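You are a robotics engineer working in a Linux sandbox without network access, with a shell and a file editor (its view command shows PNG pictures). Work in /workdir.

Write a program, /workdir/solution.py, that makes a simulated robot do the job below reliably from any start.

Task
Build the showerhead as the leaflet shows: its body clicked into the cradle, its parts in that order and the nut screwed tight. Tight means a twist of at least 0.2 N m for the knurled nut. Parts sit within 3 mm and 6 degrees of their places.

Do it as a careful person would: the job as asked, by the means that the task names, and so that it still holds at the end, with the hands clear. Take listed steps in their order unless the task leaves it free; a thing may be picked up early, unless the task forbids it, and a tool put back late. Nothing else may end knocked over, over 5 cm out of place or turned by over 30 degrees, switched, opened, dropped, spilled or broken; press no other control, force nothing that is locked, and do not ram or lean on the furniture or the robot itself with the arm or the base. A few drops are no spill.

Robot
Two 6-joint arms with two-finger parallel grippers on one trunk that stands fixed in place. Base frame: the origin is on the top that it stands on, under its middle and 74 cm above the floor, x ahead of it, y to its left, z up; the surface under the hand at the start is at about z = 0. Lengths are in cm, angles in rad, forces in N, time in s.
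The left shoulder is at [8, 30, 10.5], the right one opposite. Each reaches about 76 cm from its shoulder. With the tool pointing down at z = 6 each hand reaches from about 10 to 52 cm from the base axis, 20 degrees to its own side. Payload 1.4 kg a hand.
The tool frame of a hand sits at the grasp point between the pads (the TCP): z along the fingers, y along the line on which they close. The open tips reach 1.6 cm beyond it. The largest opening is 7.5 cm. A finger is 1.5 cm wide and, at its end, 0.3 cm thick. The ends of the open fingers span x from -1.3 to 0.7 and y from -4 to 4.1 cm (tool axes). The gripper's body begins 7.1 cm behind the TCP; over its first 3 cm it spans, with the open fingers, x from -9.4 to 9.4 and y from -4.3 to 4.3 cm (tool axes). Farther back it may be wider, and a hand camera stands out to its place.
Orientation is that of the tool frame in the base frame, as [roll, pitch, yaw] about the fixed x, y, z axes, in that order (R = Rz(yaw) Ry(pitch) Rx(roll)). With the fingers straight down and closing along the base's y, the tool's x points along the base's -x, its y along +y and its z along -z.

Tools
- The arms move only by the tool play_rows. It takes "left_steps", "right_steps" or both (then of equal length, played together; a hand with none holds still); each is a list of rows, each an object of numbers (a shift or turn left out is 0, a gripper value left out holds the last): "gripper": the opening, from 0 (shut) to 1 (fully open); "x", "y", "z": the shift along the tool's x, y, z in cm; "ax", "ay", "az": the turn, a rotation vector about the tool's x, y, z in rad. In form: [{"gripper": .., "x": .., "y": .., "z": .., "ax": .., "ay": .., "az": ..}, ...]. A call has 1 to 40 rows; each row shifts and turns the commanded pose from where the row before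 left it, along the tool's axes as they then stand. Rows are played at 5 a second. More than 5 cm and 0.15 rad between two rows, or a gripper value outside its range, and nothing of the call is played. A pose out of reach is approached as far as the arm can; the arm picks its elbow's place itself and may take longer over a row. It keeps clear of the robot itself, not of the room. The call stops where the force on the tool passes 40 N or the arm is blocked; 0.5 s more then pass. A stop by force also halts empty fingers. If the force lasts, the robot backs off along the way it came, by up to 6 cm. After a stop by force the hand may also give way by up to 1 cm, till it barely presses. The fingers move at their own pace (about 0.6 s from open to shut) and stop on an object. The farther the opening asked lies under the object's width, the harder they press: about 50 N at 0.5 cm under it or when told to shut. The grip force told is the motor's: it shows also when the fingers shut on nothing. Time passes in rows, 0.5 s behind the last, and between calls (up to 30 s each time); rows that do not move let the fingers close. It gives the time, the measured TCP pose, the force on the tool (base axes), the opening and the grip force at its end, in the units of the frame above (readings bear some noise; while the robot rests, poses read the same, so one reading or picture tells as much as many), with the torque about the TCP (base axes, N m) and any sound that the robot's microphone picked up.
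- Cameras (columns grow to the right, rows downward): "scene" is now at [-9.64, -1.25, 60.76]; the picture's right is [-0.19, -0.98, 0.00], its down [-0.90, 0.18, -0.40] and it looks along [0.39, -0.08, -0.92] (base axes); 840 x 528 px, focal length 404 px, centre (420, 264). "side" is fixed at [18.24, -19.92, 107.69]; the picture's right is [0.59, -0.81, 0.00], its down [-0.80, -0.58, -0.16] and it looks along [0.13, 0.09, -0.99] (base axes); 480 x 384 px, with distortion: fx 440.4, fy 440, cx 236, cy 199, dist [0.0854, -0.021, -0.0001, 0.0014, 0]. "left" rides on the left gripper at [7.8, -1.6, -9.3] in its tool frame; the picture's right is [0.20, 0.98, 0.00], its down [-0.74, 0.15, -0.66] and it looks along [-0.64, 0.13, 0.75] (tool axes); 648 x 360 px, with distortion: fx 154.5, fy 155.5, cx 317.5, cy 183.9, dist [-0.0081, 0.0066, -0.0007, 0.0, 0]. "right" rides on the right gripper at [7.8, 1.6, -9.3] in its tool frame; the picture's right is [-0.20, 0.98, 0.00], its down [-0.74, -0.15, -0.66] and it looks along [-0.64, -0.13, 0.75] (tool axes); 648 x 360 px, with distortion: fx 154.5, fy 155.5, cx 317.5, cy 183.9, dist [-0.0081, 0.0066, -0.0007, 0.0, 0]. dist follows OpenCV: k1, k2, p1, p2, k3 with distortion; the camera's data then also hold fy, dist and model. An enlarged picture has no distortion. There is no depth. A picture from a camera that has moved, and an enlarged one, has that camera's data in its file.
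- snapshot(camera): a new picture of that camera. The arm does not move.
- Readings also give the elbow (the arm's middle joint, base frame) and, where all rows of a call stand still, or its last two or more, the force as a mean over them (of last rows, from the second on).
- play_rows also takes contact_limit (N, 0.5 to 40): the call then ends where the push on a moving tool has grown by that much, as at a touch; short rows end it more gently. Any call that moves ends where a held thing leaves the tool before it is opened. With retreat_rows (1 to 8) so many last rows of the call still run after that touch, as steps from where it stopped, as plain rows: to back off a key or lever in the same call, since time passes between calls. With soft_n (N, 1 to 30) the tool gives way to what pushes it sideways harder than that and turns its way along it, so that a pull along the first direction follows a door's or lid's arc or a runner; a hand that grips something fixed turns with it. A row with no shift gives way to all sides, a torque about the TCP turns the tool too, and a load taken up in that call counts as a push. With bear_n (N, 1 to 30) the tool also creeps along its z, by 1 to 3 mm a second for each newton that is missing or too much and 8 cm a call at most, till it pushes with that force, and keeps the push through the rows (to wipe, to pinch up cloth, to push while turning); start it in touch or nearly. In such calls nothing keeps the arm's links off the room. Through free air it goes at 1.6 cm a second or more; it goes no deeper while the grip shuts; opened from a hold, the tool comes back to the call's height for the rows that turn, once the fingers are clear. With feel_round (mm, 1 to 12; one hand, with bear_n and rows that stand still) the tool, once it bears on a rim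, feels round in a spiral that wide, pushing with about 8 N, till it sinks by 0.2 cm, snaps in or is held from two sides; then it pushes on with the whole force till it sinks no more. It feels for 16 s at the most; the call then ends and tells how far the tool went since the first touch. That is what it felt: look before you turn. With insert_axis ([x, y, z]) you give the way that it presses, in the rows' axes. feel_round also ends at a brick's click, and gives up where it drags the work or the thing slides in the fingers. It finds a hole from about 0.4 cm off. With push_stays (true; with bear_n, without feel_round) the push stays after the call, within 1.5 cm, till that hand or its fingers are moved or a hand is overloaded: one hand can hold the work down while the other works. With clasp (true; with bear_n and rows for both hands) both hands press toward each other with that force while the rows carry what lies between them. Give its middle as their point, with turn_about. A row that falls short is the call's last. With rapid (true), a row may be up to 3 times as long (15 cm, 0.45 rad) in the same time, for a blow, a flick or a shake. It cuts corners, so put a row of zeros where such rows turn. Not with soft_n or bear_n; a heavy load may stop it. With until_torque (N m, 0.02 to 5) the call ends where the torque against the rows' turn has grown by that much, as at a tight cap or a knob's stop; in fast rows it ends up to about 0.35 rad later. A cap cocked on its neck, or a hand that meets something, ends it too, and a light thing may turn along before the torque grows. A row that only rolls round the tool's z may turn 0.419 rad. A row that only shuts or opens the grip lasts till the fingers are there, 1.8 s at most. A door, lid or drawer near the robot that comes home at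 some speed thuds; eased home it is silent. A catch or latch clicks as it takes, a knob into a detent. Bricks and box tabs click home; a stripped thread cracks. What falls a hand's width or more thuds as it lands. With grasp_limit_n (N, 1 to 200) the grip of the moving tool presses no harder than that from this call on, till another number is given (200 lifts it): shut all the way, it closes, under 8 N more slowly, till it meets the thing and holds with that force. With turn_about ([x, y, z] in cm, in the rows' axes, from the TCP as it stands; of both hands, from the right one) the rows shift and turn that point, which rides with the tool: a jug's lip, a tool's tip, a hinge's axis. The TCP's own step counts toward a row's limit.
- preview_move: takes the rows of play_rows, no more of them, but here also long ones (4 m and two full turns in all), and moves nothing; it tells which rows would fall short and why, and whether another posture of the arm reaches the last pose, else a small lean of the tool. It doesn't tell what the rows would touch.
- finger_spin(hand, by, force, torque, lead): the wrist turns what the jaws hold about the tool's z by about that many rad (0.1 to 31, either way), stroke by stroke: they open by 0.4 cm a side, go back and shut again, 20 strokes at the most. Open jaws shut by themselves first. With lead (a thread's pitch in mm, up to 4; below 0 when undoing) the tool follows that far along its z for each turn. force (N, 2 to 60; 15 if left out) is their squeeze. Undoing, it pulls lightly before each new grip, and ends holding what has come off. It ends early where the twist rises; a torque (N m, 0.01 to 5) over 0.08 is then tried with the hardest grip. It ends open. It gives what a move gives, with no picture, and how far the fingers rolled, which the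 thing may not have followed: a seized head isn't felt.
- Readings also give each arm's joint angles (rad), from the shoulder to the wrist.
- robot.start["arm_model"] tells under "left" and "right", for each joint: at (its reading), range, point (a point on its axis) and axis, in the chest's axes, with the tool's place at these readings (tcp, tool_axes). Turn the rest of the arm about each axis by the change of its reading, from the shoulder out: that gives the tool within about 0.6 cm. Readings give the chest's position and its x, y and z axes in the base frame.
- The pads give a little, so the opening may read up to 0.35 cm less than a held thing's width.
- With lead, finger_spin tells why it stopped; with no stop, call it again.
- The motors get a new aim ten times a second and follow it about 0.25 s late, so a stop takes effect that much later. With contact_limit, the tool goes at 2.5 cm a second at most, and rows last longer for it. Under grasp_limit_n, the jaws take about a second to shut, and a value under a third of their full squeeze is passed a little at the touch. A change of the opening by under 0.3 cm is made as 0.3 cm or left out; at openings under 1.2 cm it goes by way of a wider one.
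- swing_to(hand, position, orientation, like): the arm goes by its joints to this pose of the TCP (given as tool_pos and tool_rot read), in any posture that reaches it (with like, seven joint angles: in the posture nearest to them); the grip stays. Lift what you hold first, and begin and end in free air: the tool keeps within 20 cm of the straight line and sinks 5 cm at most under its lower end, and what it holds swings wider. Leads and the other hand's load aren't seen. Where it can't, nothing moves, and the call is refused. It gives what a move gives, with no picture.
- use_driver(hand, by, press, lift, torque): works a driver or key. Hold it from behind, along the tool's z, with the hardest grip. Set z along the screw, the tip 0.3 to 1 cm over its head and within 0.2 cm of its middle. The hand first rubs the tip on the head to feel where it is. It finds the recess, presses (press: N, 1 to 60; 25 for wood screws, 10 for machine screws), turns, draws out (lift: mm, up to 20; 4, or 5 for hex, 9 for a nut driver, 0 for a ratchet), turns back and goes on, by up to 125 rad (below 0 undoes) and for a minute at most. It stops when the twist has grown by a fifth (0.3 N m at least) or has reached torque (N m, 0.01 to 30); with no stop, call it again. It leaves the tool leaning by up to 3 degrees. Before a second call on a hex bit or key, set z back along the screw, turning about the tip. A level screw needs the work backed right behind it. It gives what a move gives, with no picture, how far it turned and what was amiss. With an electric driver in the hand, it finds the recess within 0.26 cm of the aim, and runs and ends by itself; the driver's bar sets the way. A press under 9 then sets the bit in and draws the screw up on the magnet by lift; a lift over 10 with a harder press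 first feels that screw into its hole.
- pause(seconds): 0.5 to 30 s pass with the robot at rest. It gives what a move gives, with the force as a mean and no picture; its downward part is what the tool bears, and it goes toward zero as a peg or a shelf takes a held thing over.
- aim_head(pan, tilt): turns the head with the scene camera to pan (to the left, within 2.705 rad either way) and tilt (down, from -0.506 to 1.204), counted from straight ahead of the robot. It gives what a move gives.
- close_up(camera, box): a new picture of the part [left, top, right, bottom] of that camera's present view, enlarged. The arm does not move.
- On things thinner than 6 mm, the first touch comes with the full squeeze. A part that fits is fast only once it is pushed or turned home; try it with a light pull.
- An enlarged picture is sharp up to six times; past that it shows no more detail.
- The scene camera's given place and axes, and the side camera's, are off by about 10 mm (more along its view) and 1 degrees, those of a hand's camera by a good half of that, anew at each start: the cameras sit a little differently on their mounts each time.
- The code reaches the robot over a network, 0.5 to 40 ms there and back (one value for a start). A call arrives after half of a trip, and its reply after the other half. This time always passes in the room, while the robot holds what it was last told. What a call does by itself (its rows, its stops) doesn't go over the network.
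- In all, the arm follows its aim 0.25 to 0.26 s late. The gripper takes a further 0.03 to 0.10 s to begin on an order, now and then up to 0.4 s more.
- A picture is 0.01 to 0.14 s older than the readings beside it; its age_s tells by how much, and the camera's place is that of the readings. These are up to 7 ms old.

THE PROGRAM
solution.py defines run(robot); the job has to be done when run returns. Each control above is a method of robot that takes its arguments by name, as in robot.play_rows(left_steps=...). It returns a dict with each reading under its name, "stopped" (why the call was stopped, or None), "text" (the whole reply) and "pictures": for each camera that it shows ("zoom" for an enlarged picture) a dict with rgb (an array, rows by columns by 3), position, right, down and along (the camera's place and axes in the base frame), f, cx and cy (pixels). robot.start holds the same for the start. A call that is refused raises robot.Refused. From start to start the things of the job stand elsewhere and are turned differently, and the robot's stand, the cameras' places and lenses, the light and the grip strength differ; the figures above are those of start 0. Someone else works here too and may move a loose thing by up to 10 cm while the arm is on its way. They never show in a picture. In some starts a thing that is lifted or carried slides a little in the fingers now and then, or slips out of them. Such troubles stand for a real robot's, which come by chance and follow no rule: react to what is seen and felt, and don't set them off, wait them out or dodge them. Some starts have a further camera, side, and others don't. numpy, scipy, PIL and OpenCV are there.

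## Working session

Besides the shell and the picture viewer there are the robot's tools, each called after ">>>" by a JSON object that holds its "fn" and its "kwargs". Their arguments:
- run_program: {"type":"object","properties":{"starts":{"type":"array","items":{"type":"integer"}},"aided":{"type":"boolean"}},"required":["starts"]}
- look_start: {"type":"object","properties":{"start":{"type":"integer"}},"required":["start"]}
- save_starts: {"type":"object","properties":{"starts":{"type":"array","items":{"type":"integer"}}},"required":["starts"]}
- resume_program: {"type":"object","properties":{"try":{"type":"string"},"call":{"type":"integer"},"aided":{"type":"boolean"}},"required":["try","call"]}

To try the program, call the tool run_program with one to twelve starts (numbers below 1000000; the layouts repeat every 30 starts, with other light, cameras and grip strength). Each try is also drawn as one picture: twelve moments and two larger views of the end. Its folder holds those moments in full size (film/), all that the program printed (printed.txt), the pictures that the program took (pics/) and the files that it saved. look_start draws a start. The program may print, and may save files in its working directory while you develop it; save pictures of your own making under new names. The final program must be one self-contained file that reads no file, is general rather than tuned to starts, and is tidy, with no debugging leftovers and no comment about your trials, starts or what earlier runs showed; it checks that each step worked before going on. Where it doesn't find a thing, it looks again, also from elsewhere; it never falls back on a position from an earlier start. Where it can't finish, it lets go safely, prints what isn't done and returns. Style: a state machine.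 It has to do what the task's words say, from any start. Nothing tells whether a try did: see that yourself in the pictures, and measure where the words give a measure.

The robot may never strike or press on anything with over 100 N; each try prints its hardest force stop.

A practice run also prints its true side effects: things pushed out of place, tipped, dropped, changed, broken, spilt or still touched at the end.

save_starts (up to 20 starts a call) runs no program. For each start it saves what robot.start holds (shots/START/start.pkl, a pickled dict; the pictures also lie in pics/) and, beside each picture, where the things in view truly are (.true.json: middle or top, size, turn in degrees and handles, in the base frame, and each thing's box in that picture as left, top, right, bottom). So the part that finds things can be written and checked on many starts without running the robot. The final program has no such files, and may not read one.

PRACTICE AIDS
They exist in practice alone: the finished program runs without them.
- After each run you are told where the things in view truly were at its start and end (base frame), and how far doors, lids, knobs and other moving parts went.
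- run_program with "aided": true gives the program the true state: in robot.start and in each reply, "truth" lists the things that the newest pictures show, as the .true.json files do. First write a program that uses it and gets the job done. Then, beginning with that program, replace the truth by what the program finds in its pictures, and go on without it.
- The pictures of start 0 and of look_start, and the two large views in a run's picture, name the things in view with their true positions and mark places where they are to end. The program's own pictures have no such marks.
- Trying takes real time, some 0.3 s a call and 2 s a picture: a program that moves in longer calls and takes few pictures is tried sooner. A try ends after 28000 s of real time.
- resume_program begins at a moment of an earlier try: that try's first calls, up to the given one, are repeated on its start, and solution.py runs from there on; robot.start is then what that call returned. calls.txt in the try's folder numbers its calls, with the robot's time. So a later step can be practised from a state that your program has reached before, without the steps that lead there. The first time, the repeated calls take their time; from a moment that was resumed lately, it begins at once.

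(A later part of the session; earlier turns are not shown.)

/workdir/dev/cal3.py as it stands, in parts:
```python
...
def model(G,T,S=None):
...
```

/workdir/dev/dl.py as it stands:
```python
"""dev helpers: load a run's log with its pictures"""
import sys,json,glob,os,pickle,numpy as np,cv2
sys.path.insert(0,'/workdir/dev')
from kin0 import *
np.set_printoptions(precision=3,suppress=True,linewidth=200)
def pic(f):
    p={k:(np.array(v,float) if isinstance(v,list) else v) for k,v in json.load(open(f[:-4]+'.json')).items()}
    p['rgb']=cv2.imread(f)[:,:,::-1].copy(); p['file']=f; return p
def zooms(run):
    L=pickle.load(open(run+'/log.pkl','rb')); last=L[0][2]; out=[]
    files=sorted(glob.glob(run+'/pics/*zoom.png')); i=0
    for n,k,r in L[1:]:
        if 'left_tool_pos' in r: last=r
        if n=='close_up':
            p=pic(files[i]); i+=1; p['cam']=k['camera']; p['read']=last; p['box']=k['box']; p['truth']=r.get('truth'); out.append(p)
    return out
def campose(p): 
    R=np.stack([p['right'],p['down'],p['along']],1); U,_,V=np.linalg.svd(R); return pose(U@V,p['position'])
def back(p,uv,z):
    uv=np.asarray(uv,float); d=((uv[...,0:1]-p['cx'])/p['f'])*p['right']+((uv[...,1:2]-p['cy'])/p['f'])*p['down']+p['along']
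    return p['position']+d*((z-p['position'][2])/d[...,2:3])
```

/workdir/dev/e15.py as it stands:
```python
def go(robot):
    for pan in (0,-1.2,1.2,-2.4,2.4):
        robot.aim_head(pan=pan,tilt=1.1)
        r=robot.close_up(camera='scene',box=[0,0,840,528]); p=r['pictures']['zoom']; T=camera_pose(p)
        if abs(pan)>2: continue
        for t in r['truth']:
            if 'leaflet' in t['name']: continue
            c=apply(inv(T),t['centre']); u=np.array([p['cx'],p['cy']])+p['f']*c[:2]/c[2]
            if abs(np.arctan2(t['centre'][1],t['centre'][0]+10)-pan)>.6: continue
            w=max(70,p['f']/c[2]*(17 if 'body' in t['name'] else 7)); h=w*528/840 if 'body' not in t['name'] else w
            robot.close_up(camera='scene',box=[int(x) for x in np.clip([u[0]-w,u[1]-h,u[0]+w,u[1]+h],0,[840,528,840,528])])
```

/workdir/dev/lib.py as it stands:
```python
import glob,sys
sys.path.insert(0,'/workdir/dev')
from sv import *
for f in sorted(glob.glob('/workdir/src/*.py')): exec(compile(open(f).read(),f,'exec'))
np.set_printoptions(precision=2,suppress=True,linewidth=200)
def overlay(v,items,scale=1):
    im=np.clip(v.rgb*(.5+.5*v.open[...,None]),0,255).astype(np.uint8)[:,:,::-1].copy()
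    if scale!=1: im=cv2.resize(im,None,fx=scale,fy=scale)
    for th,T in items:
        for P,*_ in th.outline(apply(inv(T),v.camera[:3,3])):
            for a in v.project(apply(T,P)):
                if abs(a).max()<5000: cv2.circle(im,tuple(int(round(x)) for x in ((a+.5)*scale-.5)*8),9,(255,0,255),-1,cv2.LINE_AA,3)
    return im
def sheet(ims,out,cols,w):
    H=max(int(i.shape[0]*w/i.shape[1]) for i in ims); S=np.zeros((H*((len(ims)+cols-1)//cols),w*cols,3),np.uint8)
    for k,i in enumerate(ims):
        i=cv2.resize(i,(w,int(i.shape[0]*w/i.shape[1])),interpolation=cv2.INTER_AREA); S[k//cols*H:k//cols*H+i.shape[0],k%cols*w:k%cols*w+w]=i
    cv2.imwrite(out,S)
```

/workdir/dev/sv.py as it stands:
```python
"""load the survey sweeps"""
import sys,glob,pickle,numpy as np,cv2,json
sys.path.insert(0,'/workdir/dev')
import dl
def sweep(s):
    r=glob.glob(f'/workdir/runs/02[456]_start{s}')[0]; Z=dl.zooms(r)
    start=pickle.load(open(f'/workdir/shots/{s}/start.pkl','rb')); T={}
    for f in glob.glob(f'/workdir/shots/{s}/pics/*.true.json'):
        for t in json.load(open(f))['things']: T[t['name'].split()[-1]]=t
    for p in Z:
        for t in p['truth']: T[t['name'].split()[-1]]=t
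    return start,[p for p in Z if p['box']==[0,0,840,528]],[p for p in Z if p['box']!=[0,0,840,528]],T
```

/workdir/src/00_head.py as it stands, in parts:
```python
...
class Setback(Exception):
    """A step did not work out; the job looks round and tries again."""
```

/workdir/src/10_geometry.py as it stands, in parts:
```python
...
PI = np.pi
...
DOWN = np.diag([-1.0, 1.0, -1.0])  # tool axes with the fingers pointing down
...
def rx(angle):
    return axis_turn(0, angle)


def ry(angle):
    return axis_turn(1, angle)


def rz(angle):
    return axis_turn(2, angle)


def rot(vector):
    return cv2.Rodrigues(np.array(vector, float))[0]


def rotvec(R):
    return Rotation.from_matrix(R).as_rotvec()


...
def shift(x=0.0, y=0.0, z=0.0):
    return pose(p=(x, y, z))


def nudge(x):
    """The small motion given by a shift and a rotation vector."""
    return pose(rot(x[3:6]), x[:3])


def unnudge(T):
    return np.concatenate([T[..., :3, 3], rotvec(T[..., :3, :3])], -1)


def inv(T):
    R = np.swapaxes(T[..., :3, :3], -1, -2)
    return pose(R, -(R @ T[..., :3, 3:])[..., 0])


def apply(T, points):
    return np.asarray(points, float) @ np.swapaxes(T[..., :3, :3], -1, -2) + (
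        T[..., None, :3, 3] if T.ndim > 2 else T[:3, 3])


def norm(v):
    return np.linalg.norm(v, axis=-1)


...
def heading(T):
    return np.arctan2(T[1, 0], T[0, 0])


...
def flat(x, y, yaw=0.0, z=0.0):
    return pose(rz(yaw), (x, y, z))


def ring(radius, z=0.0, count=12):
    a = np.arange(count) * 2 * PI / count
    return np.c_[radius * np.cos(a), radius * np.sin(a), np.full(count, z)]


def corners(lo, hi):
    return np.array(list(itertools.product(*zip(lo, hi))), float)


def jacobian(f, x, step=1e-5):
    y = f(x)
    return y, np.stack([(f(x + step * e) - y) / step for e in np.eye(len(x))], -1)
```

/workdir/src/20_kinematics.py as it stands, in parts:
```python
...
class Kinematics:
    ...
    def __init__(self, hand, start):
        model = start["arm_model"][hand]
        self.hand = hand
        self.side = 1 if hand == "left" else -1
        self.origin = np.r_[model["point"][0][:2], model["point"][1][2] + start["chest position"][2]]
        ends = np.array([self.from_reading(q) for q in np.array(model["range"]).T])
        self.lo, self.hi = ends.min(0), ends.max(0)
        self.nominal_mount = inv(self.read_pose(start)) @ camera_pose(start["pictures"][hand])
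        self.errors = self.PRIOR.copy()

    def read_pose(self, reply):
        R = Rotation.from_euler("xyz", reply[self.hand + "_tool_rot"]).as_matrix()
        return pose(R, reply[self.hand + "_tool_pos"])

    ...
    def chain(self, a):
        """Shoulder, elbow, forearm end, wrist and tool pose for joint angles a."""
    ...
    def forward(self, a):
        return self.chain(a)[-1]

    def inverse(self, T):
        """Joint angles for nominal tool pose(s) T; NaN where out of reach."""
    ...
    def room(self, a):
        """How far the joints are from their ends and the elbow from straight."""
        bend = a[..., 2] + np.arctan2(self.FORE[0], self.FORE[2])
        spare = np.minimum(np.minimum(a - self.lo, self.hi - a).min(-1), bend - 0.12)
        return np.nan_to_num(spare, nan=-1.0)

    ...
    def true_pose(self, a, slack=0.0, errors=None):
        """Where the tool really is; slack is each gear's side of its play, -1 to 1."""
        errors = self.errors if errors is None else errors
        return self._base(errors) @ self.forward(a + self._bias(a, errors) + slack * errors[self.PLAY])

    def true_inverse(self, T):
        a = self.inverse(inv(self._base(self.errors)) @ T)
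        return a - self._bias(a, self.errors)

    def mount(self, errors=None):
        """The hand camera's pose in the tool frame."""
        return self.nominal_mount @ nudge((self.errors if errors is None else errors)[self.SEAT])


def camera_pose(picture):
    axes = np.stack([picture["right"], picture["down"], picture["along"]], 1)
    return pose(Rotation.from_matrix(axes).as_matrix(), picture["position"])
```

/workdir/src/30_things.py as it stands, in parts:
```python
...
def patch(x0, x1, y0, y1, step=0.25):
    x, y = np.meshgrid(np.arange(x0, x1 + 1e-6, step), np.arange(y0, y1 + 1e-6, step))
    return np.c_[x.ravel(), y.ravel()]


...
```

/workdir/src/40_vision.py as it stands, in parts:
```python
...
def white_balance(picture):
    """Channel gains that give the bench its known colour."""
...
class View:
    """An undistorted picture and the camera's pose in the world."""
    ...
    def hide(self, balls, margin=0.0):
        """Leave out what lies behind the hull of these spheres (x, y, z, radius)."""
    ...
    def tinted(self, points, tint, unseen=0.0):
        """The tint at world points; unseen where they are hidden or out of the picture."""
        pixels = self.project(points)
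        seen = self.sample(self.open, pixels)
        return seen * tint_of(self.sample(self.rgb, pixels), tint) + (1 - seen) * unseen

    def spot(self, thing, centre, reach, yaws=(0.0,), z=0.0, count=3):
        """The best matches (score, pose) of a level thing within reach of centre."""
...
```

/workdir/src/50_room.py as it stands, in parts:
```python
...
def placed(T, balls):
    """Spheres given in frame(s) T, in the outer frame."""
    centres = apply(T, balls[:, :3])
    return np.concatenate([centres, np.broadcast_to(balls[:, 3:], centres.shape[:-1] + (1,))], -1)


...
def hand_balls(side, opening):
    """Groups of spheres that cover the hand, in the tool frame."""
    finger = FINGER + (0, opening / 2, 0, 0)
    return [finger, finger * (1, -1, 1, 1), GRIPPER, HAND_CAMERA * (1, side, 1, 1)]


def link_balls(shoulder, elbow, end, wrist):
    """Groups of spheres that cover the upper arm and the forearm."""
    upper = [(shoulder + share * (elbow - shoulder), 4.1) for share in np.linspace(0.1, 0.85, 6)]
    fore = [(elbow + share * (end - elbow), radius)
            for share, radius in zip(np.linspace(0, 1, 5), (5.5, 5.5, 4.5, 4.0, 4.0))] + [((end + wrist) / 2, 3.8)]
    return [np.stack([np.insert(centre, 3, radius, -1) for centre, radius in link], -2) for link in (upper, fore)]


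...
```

```bash
cd /workdir; python - <<'EOF'
p='/workdir/src/20_kinematics.py'; s=open(p).read()
s=s.replace('''        self.nominal_mount = inv(self.read_pose(start)) @ camera_pose(start["pictures"][hand])
''','')
s=s[:s.index('''
    def mount(self''')]+"\n\n"
open(p,'w').write(s)
EOF
cp src/20_kinematics.py /tmp/k.py
cat > src/60_arm.py <<'EOF'
# ------------------------------------------------------------- arm control

class Rig:
    """The robot, its two arms' state and what it has heard."""

    def __init__(self, robot):
        self.robot = robot
        self.arms = [Arm(self, hand) for hand in ("left", "right")]
        self.sounds = []

    def call(self, name, **arguments):
        try:
            reply = getattr(self.robot, name)(**arguments)
        except self.robot.Refused as refusal:
            raise Setback(f"{name} was refused: {refusal}") from refusal
        self.sounds += [line for line in reply["text"].split("\n") if line.startswith("heard")]
        if "left_tool_pos" in reply:
            for arm in self.arms:
                arm.read(reply)
        return reply


class Arm(Kinematics):
    """Moves one soft arm by aiming its joints past their friction."""

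    STIFFNESS = np.array([80, 80, 80, 10, 10, 10.0])  # N m to the radian
    FULL_OPENING = 7.5

    def __init__(self, rig, hand):
        super().__init__(hand, rig.robot.start)
        self.rig = rig
        self.base_ball = np.array([[*self.origin[:2], 3.0, 9.2]])
        self.command = self.read_pose(rig.robot.start)
        self.angles, self.slack = self.inverse(self.command), np.zeros(6)
        self.read(rig.robot.start)

    def read(self, reply):
        self.reply = reply
        self.opening = reply[self.hand + "_gripper_width"]
        self.observe(self.read_pose(reply))

    def observe(self, nominal):
        angles = self.inverse(nominal)
        if np.isfinite(angles).all():
            self.slack = np.clip(self.slack - (angles - self.angles) / 0.003, -1, 1)
            self.angles = angles

    @property
    def pose(self):
        return self.true_pose(self.angles, self.slack)

    @property
    def aim(self):
        return self.inverse(self.command)

    @property
    def twist(self):
        """The torque about the vertical with which the nut or the like resists."""
        return self.reply[self.hand + "_wrist_torque"][2]

    def balls(self):
        """Groups of spheres that cover the arm as it stands."""
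        return link_balls(*self.chain(self.angles)[:4]) + [
            placed(self.pose, group) for group in hand_balls(self.side, self.opening)]

    def friction(self, angles):
        """How far each joint's aim can be off before it moves."""
        _, elbow, end, *_ = self.chain(angles)
        overhang = norm((end + elbow / 2 - 1.5 * self.origin)[:2])
        return np.array([6, 3 + 0.4 * overhang, 18, 15.5, 16, 12.5]) * 1e-3

    def sync(self):
        """Makes the commanded pose the measured one."""
        reply, self.command = self.reply, self.read_pose(self.reply)
        self.rig.call("swing_to", hand=self.hand, position=reply[self.hand + "_tool_pos"],
                      orientation=reply[self.hand + "_tool_rot"], like=reply[self.hand + "_joint angles"])

    def play(self, aims, hold=2, **options):
        """Aims the joints at each row of angles in turn."""
        rows, command = [], self.command
        for aim in aims:
            if not self.room(aim) > -0.04:
                raise Setback(f"a pose is out of the {self.hand} arm's reach")
            step = unnudge(inv(command) @ self.forward(aim))
            count = 1 + int(max(norm(step[:3]) / 4.5, norm(step[3:]) / 0.135))
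            for angles in np.linspace(self.inverse(command), aim, count + 1)[1:]:
                step = unnudge(inv(command) @ self.forward(angles))
                step = np.r_[step[:3].round(2), step[3:].round(4)]  # as fine as the robot takes them
                command = command @ nudge(step)
                rows.append((dict(zip(("x", "y", "z", "ax", "ay", "az"), step.tolist())), command))
        rows += [({}, command)] * hold
        for first in range(0, len(rows), 40):
            steps, commands = zip(*rows[first:first + 40])
            reply = self.rig.call("play_rows", **{self.hand + "_steps": list(steps)}, **options)
            self.command = commands[-1]
            if reply["stopped"] or "as far as the arm can" in reply["text"]:
                self.sync()
                raise Setback(reply["stopped"] or f"the {self.hand} arm fell short")

    def follow(self, path, **options):
        steps = np.diff(np.r_[[self.angles], path], axis=0)
        ways = np.clip(steps / (0.03 * abs(steps).max(1, keepdims=True) + 1e-9), -1, 1)
        self.play([angles + 0.9 * way * self.friction(angles) for angles, way in zip(path, ways)], **options)

    def travel(self, corners):
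        """Goes from corner to corner, straight in the joints."""
        for goal in corners:
            distance = norm(self.forward(goal)[:3, 3] - self.forward(self.angles)[:3, 3])
            count = 1 + int(max(abs(goal - self.angles).max() / 0.1, distance / 3))
            self.follow(np.linspace(self.angles, goal, count + 1)[1:], hold=1)

    def line(self, T, step=0.8, turn_step=0.08, **options):
        """Takes the tool straight to a pose."""
        start = self.pose
        way, turn = T[:3, 3] - start[:3, 3], rotvec(start[:3, :3].T @ T[:3, :3])
        count = 1 + int(max(norm(way) / step, norm(turn) / turn_step))
        self.follow(self.true_inverse(np.array([pose(start[:3, :3] @ rot(share * turn), start[:3, 3] + share * way)
                                                for share in np.linspace(0, 1, count + 1)[1:]])), **options)

    def offset(self, T):
        """The tool's shift and turn from a pose, and how the joints change them."""
        def error(angles):
            now = self.true_pose(angles, self.slack)
            return np.r_[now[:3, 3] - T[:3, 3], rotvec(now[:3, :3] @ T[:3, :3].T)]
        return jacobian(error, self.angles)

    def settle(self, T, tolerance=0.06, tries=9):
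        """Nudges the joints until the tool rests on a pose."""
        extra = np.zeros((2, 6))  # what each joint has fallen short by, in either direction
        for _ in range(tries):
            error, J = self.offset(T)
            turned = norm(error[3:]) > 0.015
            if norm(error[:3]) < tolerance and not turned:
                break
            wanted = -np.linalg.solve(J, error) * turned
            wanted[3:] *= abs(wanted[3:]) > 0.003
            wanted[:3] = -np.linalg.solve(J[:3, :3], error[:3] + J[:3, 3:] @ wanted[3:])
            wanted[:3] *= abs(wanted[:3]) * norm(J[:3, :3].T) > 0.45 * tolerance
            before, friction, way = self.angles, self.friction(self.angles), np.sign(wanted)
            which = (way > 0).astype(int), np.arange(6)
            idle = np.clip(self.aim - before, -friction / 2, friction / 2)
            self.play([before + np.where(way, wanted + way * (0.8 * friction + extra[which]), idle)])
            moved = (self.angles - before) * way
            short = abs(wanted) - moved
            extra[which] += np.where((moved < 0.0004) & (way != 0), np.maximum(short, 0.1 * friction), short)

    def bear(self, T, force):
        """Pushes straight down with about this force, at the place and turn of pose T."""
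        T = shift(z=self.pose[2, 3] - T[2, 3]) @ T
        angles = self.true_inverse(T)
        give = -force / 100 * self.offset(T)[1][2] / self.STIFFNESS
        self.play([angles + give + 0.9 * np.clip(give / 0.003, -1, 1) * self.friction(angles)], hold=3)

    def relax(self):
        """Takes off whatever push or twist the arm is giving."""
        self.play([self.angles], hold=2)

    def grip(self, opening, force=200):
        rows = [{"gripper": float(np.clip(opening / self.FULL_OPENING, 0, 1))}, {}, {}]
        self.rig.call("play_rows", **{self.hand + "_steps": rows}, grasp_limit_n=force)


EOF
cat > src/65_cameras.py <<'EOF'
# ----------------------------------------------------------------- cameras

@dataclass
class Sighting:
    """The cradle as one picture shows it."""
    state: tuple  # what the camera's pose follows from
    relative: np.ndarray  # the cradle's pose in the camera's frame
    weight: np.ndarray  # turns its misfit into standard deviations

    @classmethod
    def of(cls, state, view, fit, unsteadiness):
        """unsteadiness is the part of the camera's shift and turn that no model explains."""
        relative = inv(view.camera) @ fit.pose
        _, J = jacobian(lambda x: unnudge(inv(relative) @ nudge(x) @ relative), np.zeros(6))
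        doubt = np.linalg.inv(fit.information + 1e-3 * np.eye(6)) + J * np.repeat(unsteadiness, 3) ** 2 @ J.T
        return cls(state, relative, np.linalg.inv(np.linalg.cholesky(doubt)))

    def misfit(self, camera, cradle):
        return self.weight @ unnudge(inv(self.relative) @ inv(camera) @ cradle)


def adjust(misfits, prior, spread):
    """Robust least squares. misfits(x) has a row for each sighting; gives x and its covariance."""
    x = np.zeros(len(prior))
    for tolerance in (1e3, 30, 10, 5, 5, 5):
        errors, J = jacobian(lambda x: misfits(prior + x * spread), x, 1e-4)
        weights = 1 / (1 + (norm(errors) / tolerance) ** 2)
        errors, J = (errors * weights[:, None]).ravel(), (J * weights[:, None, None]).reshape(-1, len(x))
        covariance = np.linalg.inv(J.T @ J + np.eye(len(x)))
        x = x - covariance @ (J.T @ errors + x)
    return prior + x * spread, covariance * np.outer(spread, spread)


def given_pose(picture):
    axes = np.stack([picture["right"], picture["down"], picture["along"]], 1)
    return pose(Rotation.from_matrix(axes).as_matrix(), picture["position"])


class Camera:
    """Takes enlarged pictures of places in the world."""

    MASK_MARGIN = 0.0

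    def __init__(self, rig, name):
        picture = rig.robot.start["pictures"][name]
        self.rig, self.name = rig, name
        self.size = np.array(picture["rgb"].shape[1::-1])
        self.f, self.centre = picture["f"], np.array([picture["cx"], picture["cy"]])
        self.gains = white_balance(picture)

    def pixels(self, camera, points):
        local = apply(inv(camera), points)
        return self.centre + self.f * local[..., :2] / np.maximum(local[..., 2:], 1.0)

    def picture(self, box):
        return self.rig.call("close_up", camera=self.name, box=[int(edge) for edge in box])["pictures"]["zoom"]

    def look(self, points=None):
        """A view that takes in these points, or all there is; the robot's own parts are left out."""
        box = (0, 0, *self.size)
        if points is not None:
            pixels = self.pixels(self.pose, points)
            low = np.clip(pixels.min(0) - 6, 0, self.size - 40)
            box = (*low, *np.clip(pixels.max(0) + 6, low + 40, self.size))
        picture = self.picture(box)
        self.note(given_pose(picture))
        view = View(picture, self.pose, self.gains)
        for balls in [MAST, MAST_FOOT] + [group for arm in self.rig.arms for group in arm.balls()]:
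            view.hide(balls, self.MASK_MARGIN)
        return view

    def look_round(self, T, radius, height):
        return self.look(apply(shift(*T[:3, 3]), np.r_[ring(radius), ring(radius, height)]))

    def sight_cradle(self, guess, doubt):
        """Finds the cradle's board within doubt (cm) of a guess."""
        view = self.look(apply(guess, corners(CRADLE.LO - (doubt + 1, doubt + 1, 0), CRADLE.HI + doubt + 1)))
        _, T = view.spot(CRADLE, guess[:2, 3], doubt, heading(guess) + np.linspace(-0.03, 0.03, 9) * doubt, count=1)[0]
        return view, view.fit(CRADLE, T, [2, 2, 2, 0.1, 0.1, 0.1], 1.2)


class Head(Camera):
    """The scene camera."""

    MASK_MARGIN = 0.3
    PIVOT = np.array([-14.0, 0.0, 61.0])

    def __init__(self, rig):
        super().__init__(rig, "scene")
        self.given, self.seat = given_pose(rig.robot.start["pictures"]["scene"]), np.zeros(6)

    @property
    def pose(self):
        return self.given @ nudge(self.seat)

    def note(self, given):
        self.given = given

    def turn(self, pan, tilt):
        self.rig.call("aim_head", pan=float(np.clip(pan, -2.7, 2.7)), tilt=float(np.clip(tilt, -0.5, 1.2)))
        return self.look()

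    def face(self, point, pan=0.0, tilt=0.0):
        x, y, z = point - self.PIVOT
        return self.turn(np.arctan2(y, x) + pan, np.arctan2(-z, np.hypot(x, y)) + tilt)

    def calibrate(self, cradle):
        """Learns how the camera sits from views of the cradle, and gives the cradle's pose."""
        sightings = []
        for pan, tilt in ((0, 0), (0.8, 0), (-0.8, 0), (0.4, -0.25), (-0.4, -0.25)):
            self.face(apply(cradle, (CRADLE.MIDDLE, 0, 0)), pan, tilt)
            view, fit = self.sight_cradle(cradle, 4.0)
            if fit.share > 0.5:
                sightings.append(Sighting.of((self.given,), view, fit, (0.03, 0.0007)))
        if len(sightings) < 3:
            raise Setback("the head camera does not see the cradle well")
        x, _ = adjust(lambda x: np.array([s.misfit(s.state[0] @ nudge(x[:6]), flat(*x[6:])) for s in sightings]),
                      np.r_[np.zeros(6), cradle[:2, 3], heading(cradle)],
                      np.array([0.8, 0.8, 1.5, 0.02, 0.02, 0.02, 10, 10, 1]))
        self.seat = x[:6]
        return flat(*x[6:])


class HandCamera(Camera):
    """The camera on a gripper. Its views of the cradle teach the arm's true model."""

    MASK_MARGIN = 0.12
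    UNSTEADINESS = (0.035, 0.001)

    def __init__(self, rig, arm):
        super().__init__(rig, arm.hand)
        self.arm, self.sightings = arm, []
        self.covariance = np.diag(arm.SPREAD ** 2)
        rig.call("pause", seconds=1.5)
        self.mount = inv(arm.read_pose(arm.reply)) @ given_pose(self.picture((0, 0, *self.size)))

    def pose_at(self, angles, slack, errors):
        return self.arm.true_pose(angles, slack, errors) @ self.mount @ nudge(errors[self.arm.SEAT])

    @property
    def pose(self):
        return self.pose_at(self.arm.angles, self.arm.slack, self.arm.errors)

    def note(self, given):
        self.arm.observe(given @ inv(self.mount))

    def learn(self, view, fit, cradle):
        arm = self.arm
        self.sightings.append(Sighting.of((arm.angles, arm.slack), view, fit, self.UNSTEADINESS))
        angles, slack = map(np.array, zip(*(s.state for s in self.sightings)))
        arm.errors, self.covariance = adjust(
            lambda errors: np.array([s.misfit(camera, cradle) for s, camera
                                     in zip(self.sightings, self.pose_at(angles, slack, errors))]),
            arm.PRIOR, arm.SPREAD)

    def lookouts(self, cradle, count=4000):
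        """Joint angles from which the whole cradle shows, clear of the fingers."""
        arm, random = self.arm, np.random.default_rng(1)
        middle = apply(cradle, (CRADLE.MIDDLE, 0, 0))
        places = middle + random.uniform((-14, -14, 10), (14, 14, 20), (count, 3))
        yaw, tilt, roll = random.uniform((-1.7, -0.4, -0.45), (1.7, 0.7, 0.45), (count, 3)).T
        bearing = np.arctan2(*(middle - arm.origin)[1::-1])
        angles = arm.true_inverse(pose(rz(bearing) @ ry(-tilt) @ rx(roll) @ rz(yaw) @ DOWN, places))
        angles = angles[arm.room(angles) > 0.12]
        cameras = self.pose_at(angles, 0.0, arm.errors)
        pixels = self.pixels(cameras, corners(CRADLE.LO, CRADLE.HI) @ cradle[:3, :3].T + cradle[:3, 3]) / self.size
        framed = ((pixels > (0.12, 0.06)) & (pixels < (0.88, 0.66))).all((1, 2))
        return angles[framed & (norm(cameras[:, :3, 3] - middle) < 30)]

    def most_telling(self, lookouts):
        """The index of the lookout whose view would teach most."""
        errors = self.arm.errors
        here = inv(self.pose_at(lookouts, 0.0, errors))
        _, J = jacobian(lambda x: unnudge(here @ self.pose_at(lookouts, 0.0, x)), errors)
        J = J / np.repeat(self.UNSTEADINESS, 3)[:, None] / 2
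        return np.linalg.slogdet(np.eye(6) + J @ self.covariance @ J.swapaxes(1, 2))[1].argmax()


EOF
cat > dev/sv.py.new <<'EOF'
EOF
rm dev/sv.py.new
cat > dev/t5.py <<'EOF'
"""offline: cradle, leaflet, bench from the stored sweeps"""
from lib import *
out={}; ims=[]
for s in range(30):
    start,F,Z,T=sweep(s); g=white_balance(F[0])
    V=[View(p,given_pose(p),g) for p in F]
    yaws=np.arange(0,2*PI,PI/24)
    sc,C=V[0].spot(CRADLE,(30,0),35,yaws,count=1)[0]
    S=[]
    for p,v in zip(F,V):
        sc2,G=v.spot(CRADLE,C[:2,3],4,heading(C)+np.linspace(-.12,.12,9),count=1)[0]
        f=v.fit(CRADLE,G,[2,2,2,.1,.1,.1],1.2)
        if f.share>.5 and sc2>.4: S.append(Sighting.of((v.camera,),v,f,(.03,.0007)))
    x,cov=adjust(lambda x:np.array([q.misfit(q.state[0]@nudge(x[:6]),flat(*x[6:])) for q in S]),np.r_[np.zeros(6),C[:2,3],heading(C)],np.array([.8,.8,1.5,.02,.02,.02,10,10,1]))
    C=flat(*x[6:]); V=[View(p,given_pose(p)@nudge(x[:6]),g) for p in F]
    t=T['leaflet']; ls,Lf=max((v.spot(LEAFLET,(35,0),50,np.arange(0,2*PI,PI/36),count=1)[0]+(v,) for v in V[:3]),key=lambda m:m[0])[:2]
    grid=patch(-60,130,-110,110,1.0); P=np.c_[grid,0*grid[:,0]]
    b=np.max([v.tinted(P[None],'bench')[0] for v in V],0).reshape(221,191)
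    m=cv2.morphologyEx((b>.5).astype(np.uint8),cv2.MORPH_OPEN,np.ones((3,3)))
    rect=cv2.minAreaRect(grid[m.ravel()>0].astype(np.float32))
    print(s,'%.2f n%d'%(sc,len(S)),'seat',x[:3],np.degrees(x[3:6]),'C',x[6:8],'%.0f'%np.degrees(x[8]),'leaf %.2f'%ls,Lf[:2,3]-t['centre'][:2],'%.0f %.0f'%(np.degrees(heading(Lf)),t['yaw']),'rect',np.round(rect[0]),np.round(rect[1]),'%.0f'%rect[2],flush=True)
    out[s]=dict(C=C,seat=x[:6],rect=rect,T=T,leaf=Lf)
pickle.dump(out,open('/workdir/tmp/lay.pkl','wb'))
EOF
cd dev; time python t5.py
```

```text
Traceback (most recent call last):
  File "/workdir/dev/t5.py", line 18, in <module>
    b=np.max([v.tinted(P[None],'bench')[0] for v in V],0).reshape(221,191)
              ~~~~~~~~^^^^^^^^^^^^^^^^^
  File "/workdir/src/40_vision.py", line 91, in tinted
    seen = self.sample(self.open, pixels)
  File "/workdir/src/40_vision.py", line 76, in sample
    return cv2.remap(image, pixels.reshape(len(pixels), -1, 2), None, cv2.INTER_LINEAR).reshape(
           ~~~~~~~~~^^^^^^^^^^^^^^^^^^^^^^^^^^^^^^^^^^^^^^^^^^^^^^^^^^^^^^^^^^^^^^^^^^^
cv2.error: OpenCV(4.12.0) /io/opencv/modules/imgproc/src/imgwarp.cpp:1713: error: (-215:Assertion failed) dst.cols < SHRT_MAX && dst.rows < SHRT_MAX && src.cols < SHRT_MAX && src.rows < SHRT_MAX in function 'remap'


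real	0m5.888s
user	0m4.674s
sys	0m0.276s
```

```bash
cd /workdir/dev; sed -i "s/v.tinted(P\[None\],'bench')\[0\] for v in V\],0).reshape(221,191)/v.tinted(P.reshape(221,191,3),'bench') for v in V],0)/" t5.py; time python t5.py
```

```text
0 0.91 n3 seat [-1.3   0.3   1.28] [ 0.57 -0.07  0.44] C [23.5  -1.36] -46 leaf 0.99 [ 0.  -1.6] -45 -44 rect [ 9. 21.] [ 90. 198.] 44
1 0.88 n3 seat [-0.78 -0.06 -1.35] [-0.23  0.47 -0.03] C [30.9  -5.49] 90 leaf 0.95 [ 0.5 -0.6] -90 -88 rect [36.  2.] [ 90. 137.] 0
2 0.76 n2 seat [-0.2   0.06  2.15] [ 0.56 -0.14  0.15] C [ 31.17 -24.38] 91 leaf 0.89 [0.2 0.4] -90 -88 rect [ 13. -16.] [135. 136.] 90
3 0.88 n3 seat [-0.9  -1.49 -0.95] [0.45 0.29 0.11] C [ 26.18 -19.92] 90 leaf 0.90 [-0.7 -1.7] -90 -89 rect [ 31. -12.] [136.  90.] 90
4 0.89 n3 seat [ 0.33 -0.63 -0.48] [-0.53  0.64 -0.43] C [ 31.14 -25.04] 90 leaf 0.96 [-0.6 -0.1] -90 -91 rect [ 36. -17.] [136.  90.] 90
5 0.90 n3 seat [ 0.57  0.56 -0.73] [ 0.27  0.09 -0.21] C [ 30.81 -25.29] 90 leaf 0.87 [-0.8  1.2] -95 -94 rect [36. 12.] [195.  89.] 90
6 0.86 n3 seat [ 0.34 -0.27 -0.65] [ 0.14  0.58 -0.4 ] C [ 30.76 -10.81] 89 leaf 0.96 [-0.8 -1.4] -90 -88 rect [36. -3.] [136.  90.] 89
7 0.91 n3 seat [ 0.59 -0.18 -0.99] [-0.4  -0.1  -0.11] C [ 31.12 -15.22] 90 leaf 0.98 [-0.2 -0.5] -90 -92 rect [36. -7.] [136.  89.] 90
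8 0.85 n2 seat [-0.57 -0.01  0.79] [-1.12  0.16  0.09] C [ 37.41 -15.43] -46 leaf 0.99 [ 0.3 -1.2] -55 -56 rect [19. 10.] [ 90. 207.] 45
9 0.88 n3 seat [-0.66  0.3  -0.37] [-0.21 -0.23  0.31] C [ 31.12 -19.78] 90 leaf 0.92 [0.8 0.2] -95 -94 rect [ 36. -12.] [136.  90.] 90
10 0.78 n3 seat [0.08 0.01 2.68] [-1.06  0.54 -0.31] C [31.18 -4.73] 90 leaf 1.00 [0.8 0.4] -85 -85 rect [36.  3.] [136.  90.] 90
11 0.85 n3 seat [ 0.22 -0.97 -1.98] [ 0.39  0.31 -0.21] C [30.61  4.71] 90 leaf 0.99 [-0.7 -0.7] -90 -88 rect [35. 13.] [ 89. 136.] 0
12 0.90 n3 seat [0.98 0.13 0.24] [-0.32 -0.09 -0.24] C [ 30.7  -15.56] 89 leaf 0.99 [ 0.  -0.6] -95 -92 rect [36. -8.] [136.  90.] 90
13 0.84 n2 seat [-0.23 -0.82  0.02] [ 0.4  -0.04  0.09] C [41.87 -8.82] 0 leaf 0.94 [0.1 0. ] 0 1 rect [41. -4.] [ 89. 124.] 90
14 0.90 n3 seat [ 0.41 -0.11 -0.23] [ 0.49  0.33 -0.29] C [ 31.38 -24.61] 91 leaf 0.93 [-0.5  1.9] -90 -91 rect [ 36. -17.] [ 90. 136.] 1
15 0.81 n3 seat [0.49 0.6  1.12] [ 0.44 -0.45  0.08] C [31.06 -5.6 ] 89 leaf 0.98 [-0.9 -2.4] -90 -89 rect [36.  2.] [136.  90.] 89
16 0.88 n2 seat [ 0.57 -0.33  0.21] [-0.46 -0.32  0.  ] C [ 37.55 -14.82] -45 leaf 0.98 [ 0.2 -0.5] -45 -46 rect [19. 10.] [ 90. 206.] 45
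17 0.91 n2 seat [ 0.34 -0.11  1.01] [ 0.24  0.04 -0.13] C [31.03 14.79] 90 leaf 0.82 [-0.6 -0.2] -90 -93 rect [36. 23.] [136.  90.] 90
18 0.89 n3 seat [-0.21  0.54  0.03] [ 0.09  0.3  -0.09] C [ 31.27 -13.79] 92 leaf 0.99 [-0.2  2. ] -80 -82 rect [36. -6.] [ 90. 136.] 2
19 0.87 n3 seat [-0.71 -0.5  -1.15] [ 0.98 -0.41  0.41] C [ 31.21 -14.42] 91 leaf 0.99 [0.6 1.1] -100 -101 rect [36. -6.] [136.  90.] 90
20 0.89 n3 seat [-0.2  -0.03  0.53] [ 1.6   0.24 -0.06] C [ 31.09 -14.54] 91 leaf 1.00 [0.3 0.9] -90 -90 rect [36. -7.] [ 90. 136.] 0
21 0.86 n3 seat [ 0.69 -0.26  1.31] [-0.15  0.07 -0.26] C [33.1  9.7] 45 leaf 0.97 [ 1.2 -0.3] -115 -114 rect [ 18. -12.] [206.  91.] 45
22 0.89 n3 seat [0.08 0.09 0.71] [-0.97  0.04 -0.05] C [31.19 -4.3 ] 91 leaf 0.99 [0.  1.4] -90 -93 rect [36.  4.] [ 90. 136.] 1
23 0.89 n3 seat [-0.41  0.21  1.89] [-0.11  0.56 -0.17] C [ 31.12 -15.03] 90 leaf 0.99 [0.3 0.1] -90 -89 rect [36. -7.] [136.  89.] 90
24 0.88 n3 seat [-0.13 -0.77  0.48] [-0.92  0.1  -0.01] C [ 37.69 -14.94] -45 leaf 0.98 [ 0.3 -0.3] -45 -46 rect [19. 10.] [ 90. 208.] 45
25 0.90 n3 seat [ 0.07  0.26 -0.49] [-0.02  0.26 -0.15] C [ 26.3  -14.34] 91 leaf 0.98 [-0.3  0.8] -80 -81 rect [31. -6.] [ 89. 136.] 1
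26 0.70 n1 seat [-0.    0.07  0.48] [ 0.21  0.23 -0.12] C [41.37 -7.77] 1 leaf 0.94 [0.1 0.9] 0 -1 rect [38. -4.] [ 91. 119.] 90
27 0.88 n3 seat [-0.31 -0.81 -0.24] [ 0.25 -0.57  0.39] C [ 30.58 -20.8 ] 89 leaf 1.00 [-0.7 -1.4] -90 -89 rect [ 36. -13.] [136.  90.] 89
28 0.86 n3 seat [ 0.67 -0.53 -0.3 ] [ 0.28  1.81 -1.14] C [ 30.88 -15.14] 90 leaf 0.99 [-0.1 -0.5] -85 -86 rect [36. -7.] [136.  90.] 89
29 0.91 n3 seat [ 0.18 -0.74  0.12] [-0.26  0.02 -0.07] C [ 25.76 -20.2 ] 90 leaf 0.99 [-1.1 -0.1] -90 -90 rect [ 31. -12.] [136.  90.] 90
real	2m14.629s
user	2m3.667s
sys	0m1.779s
```

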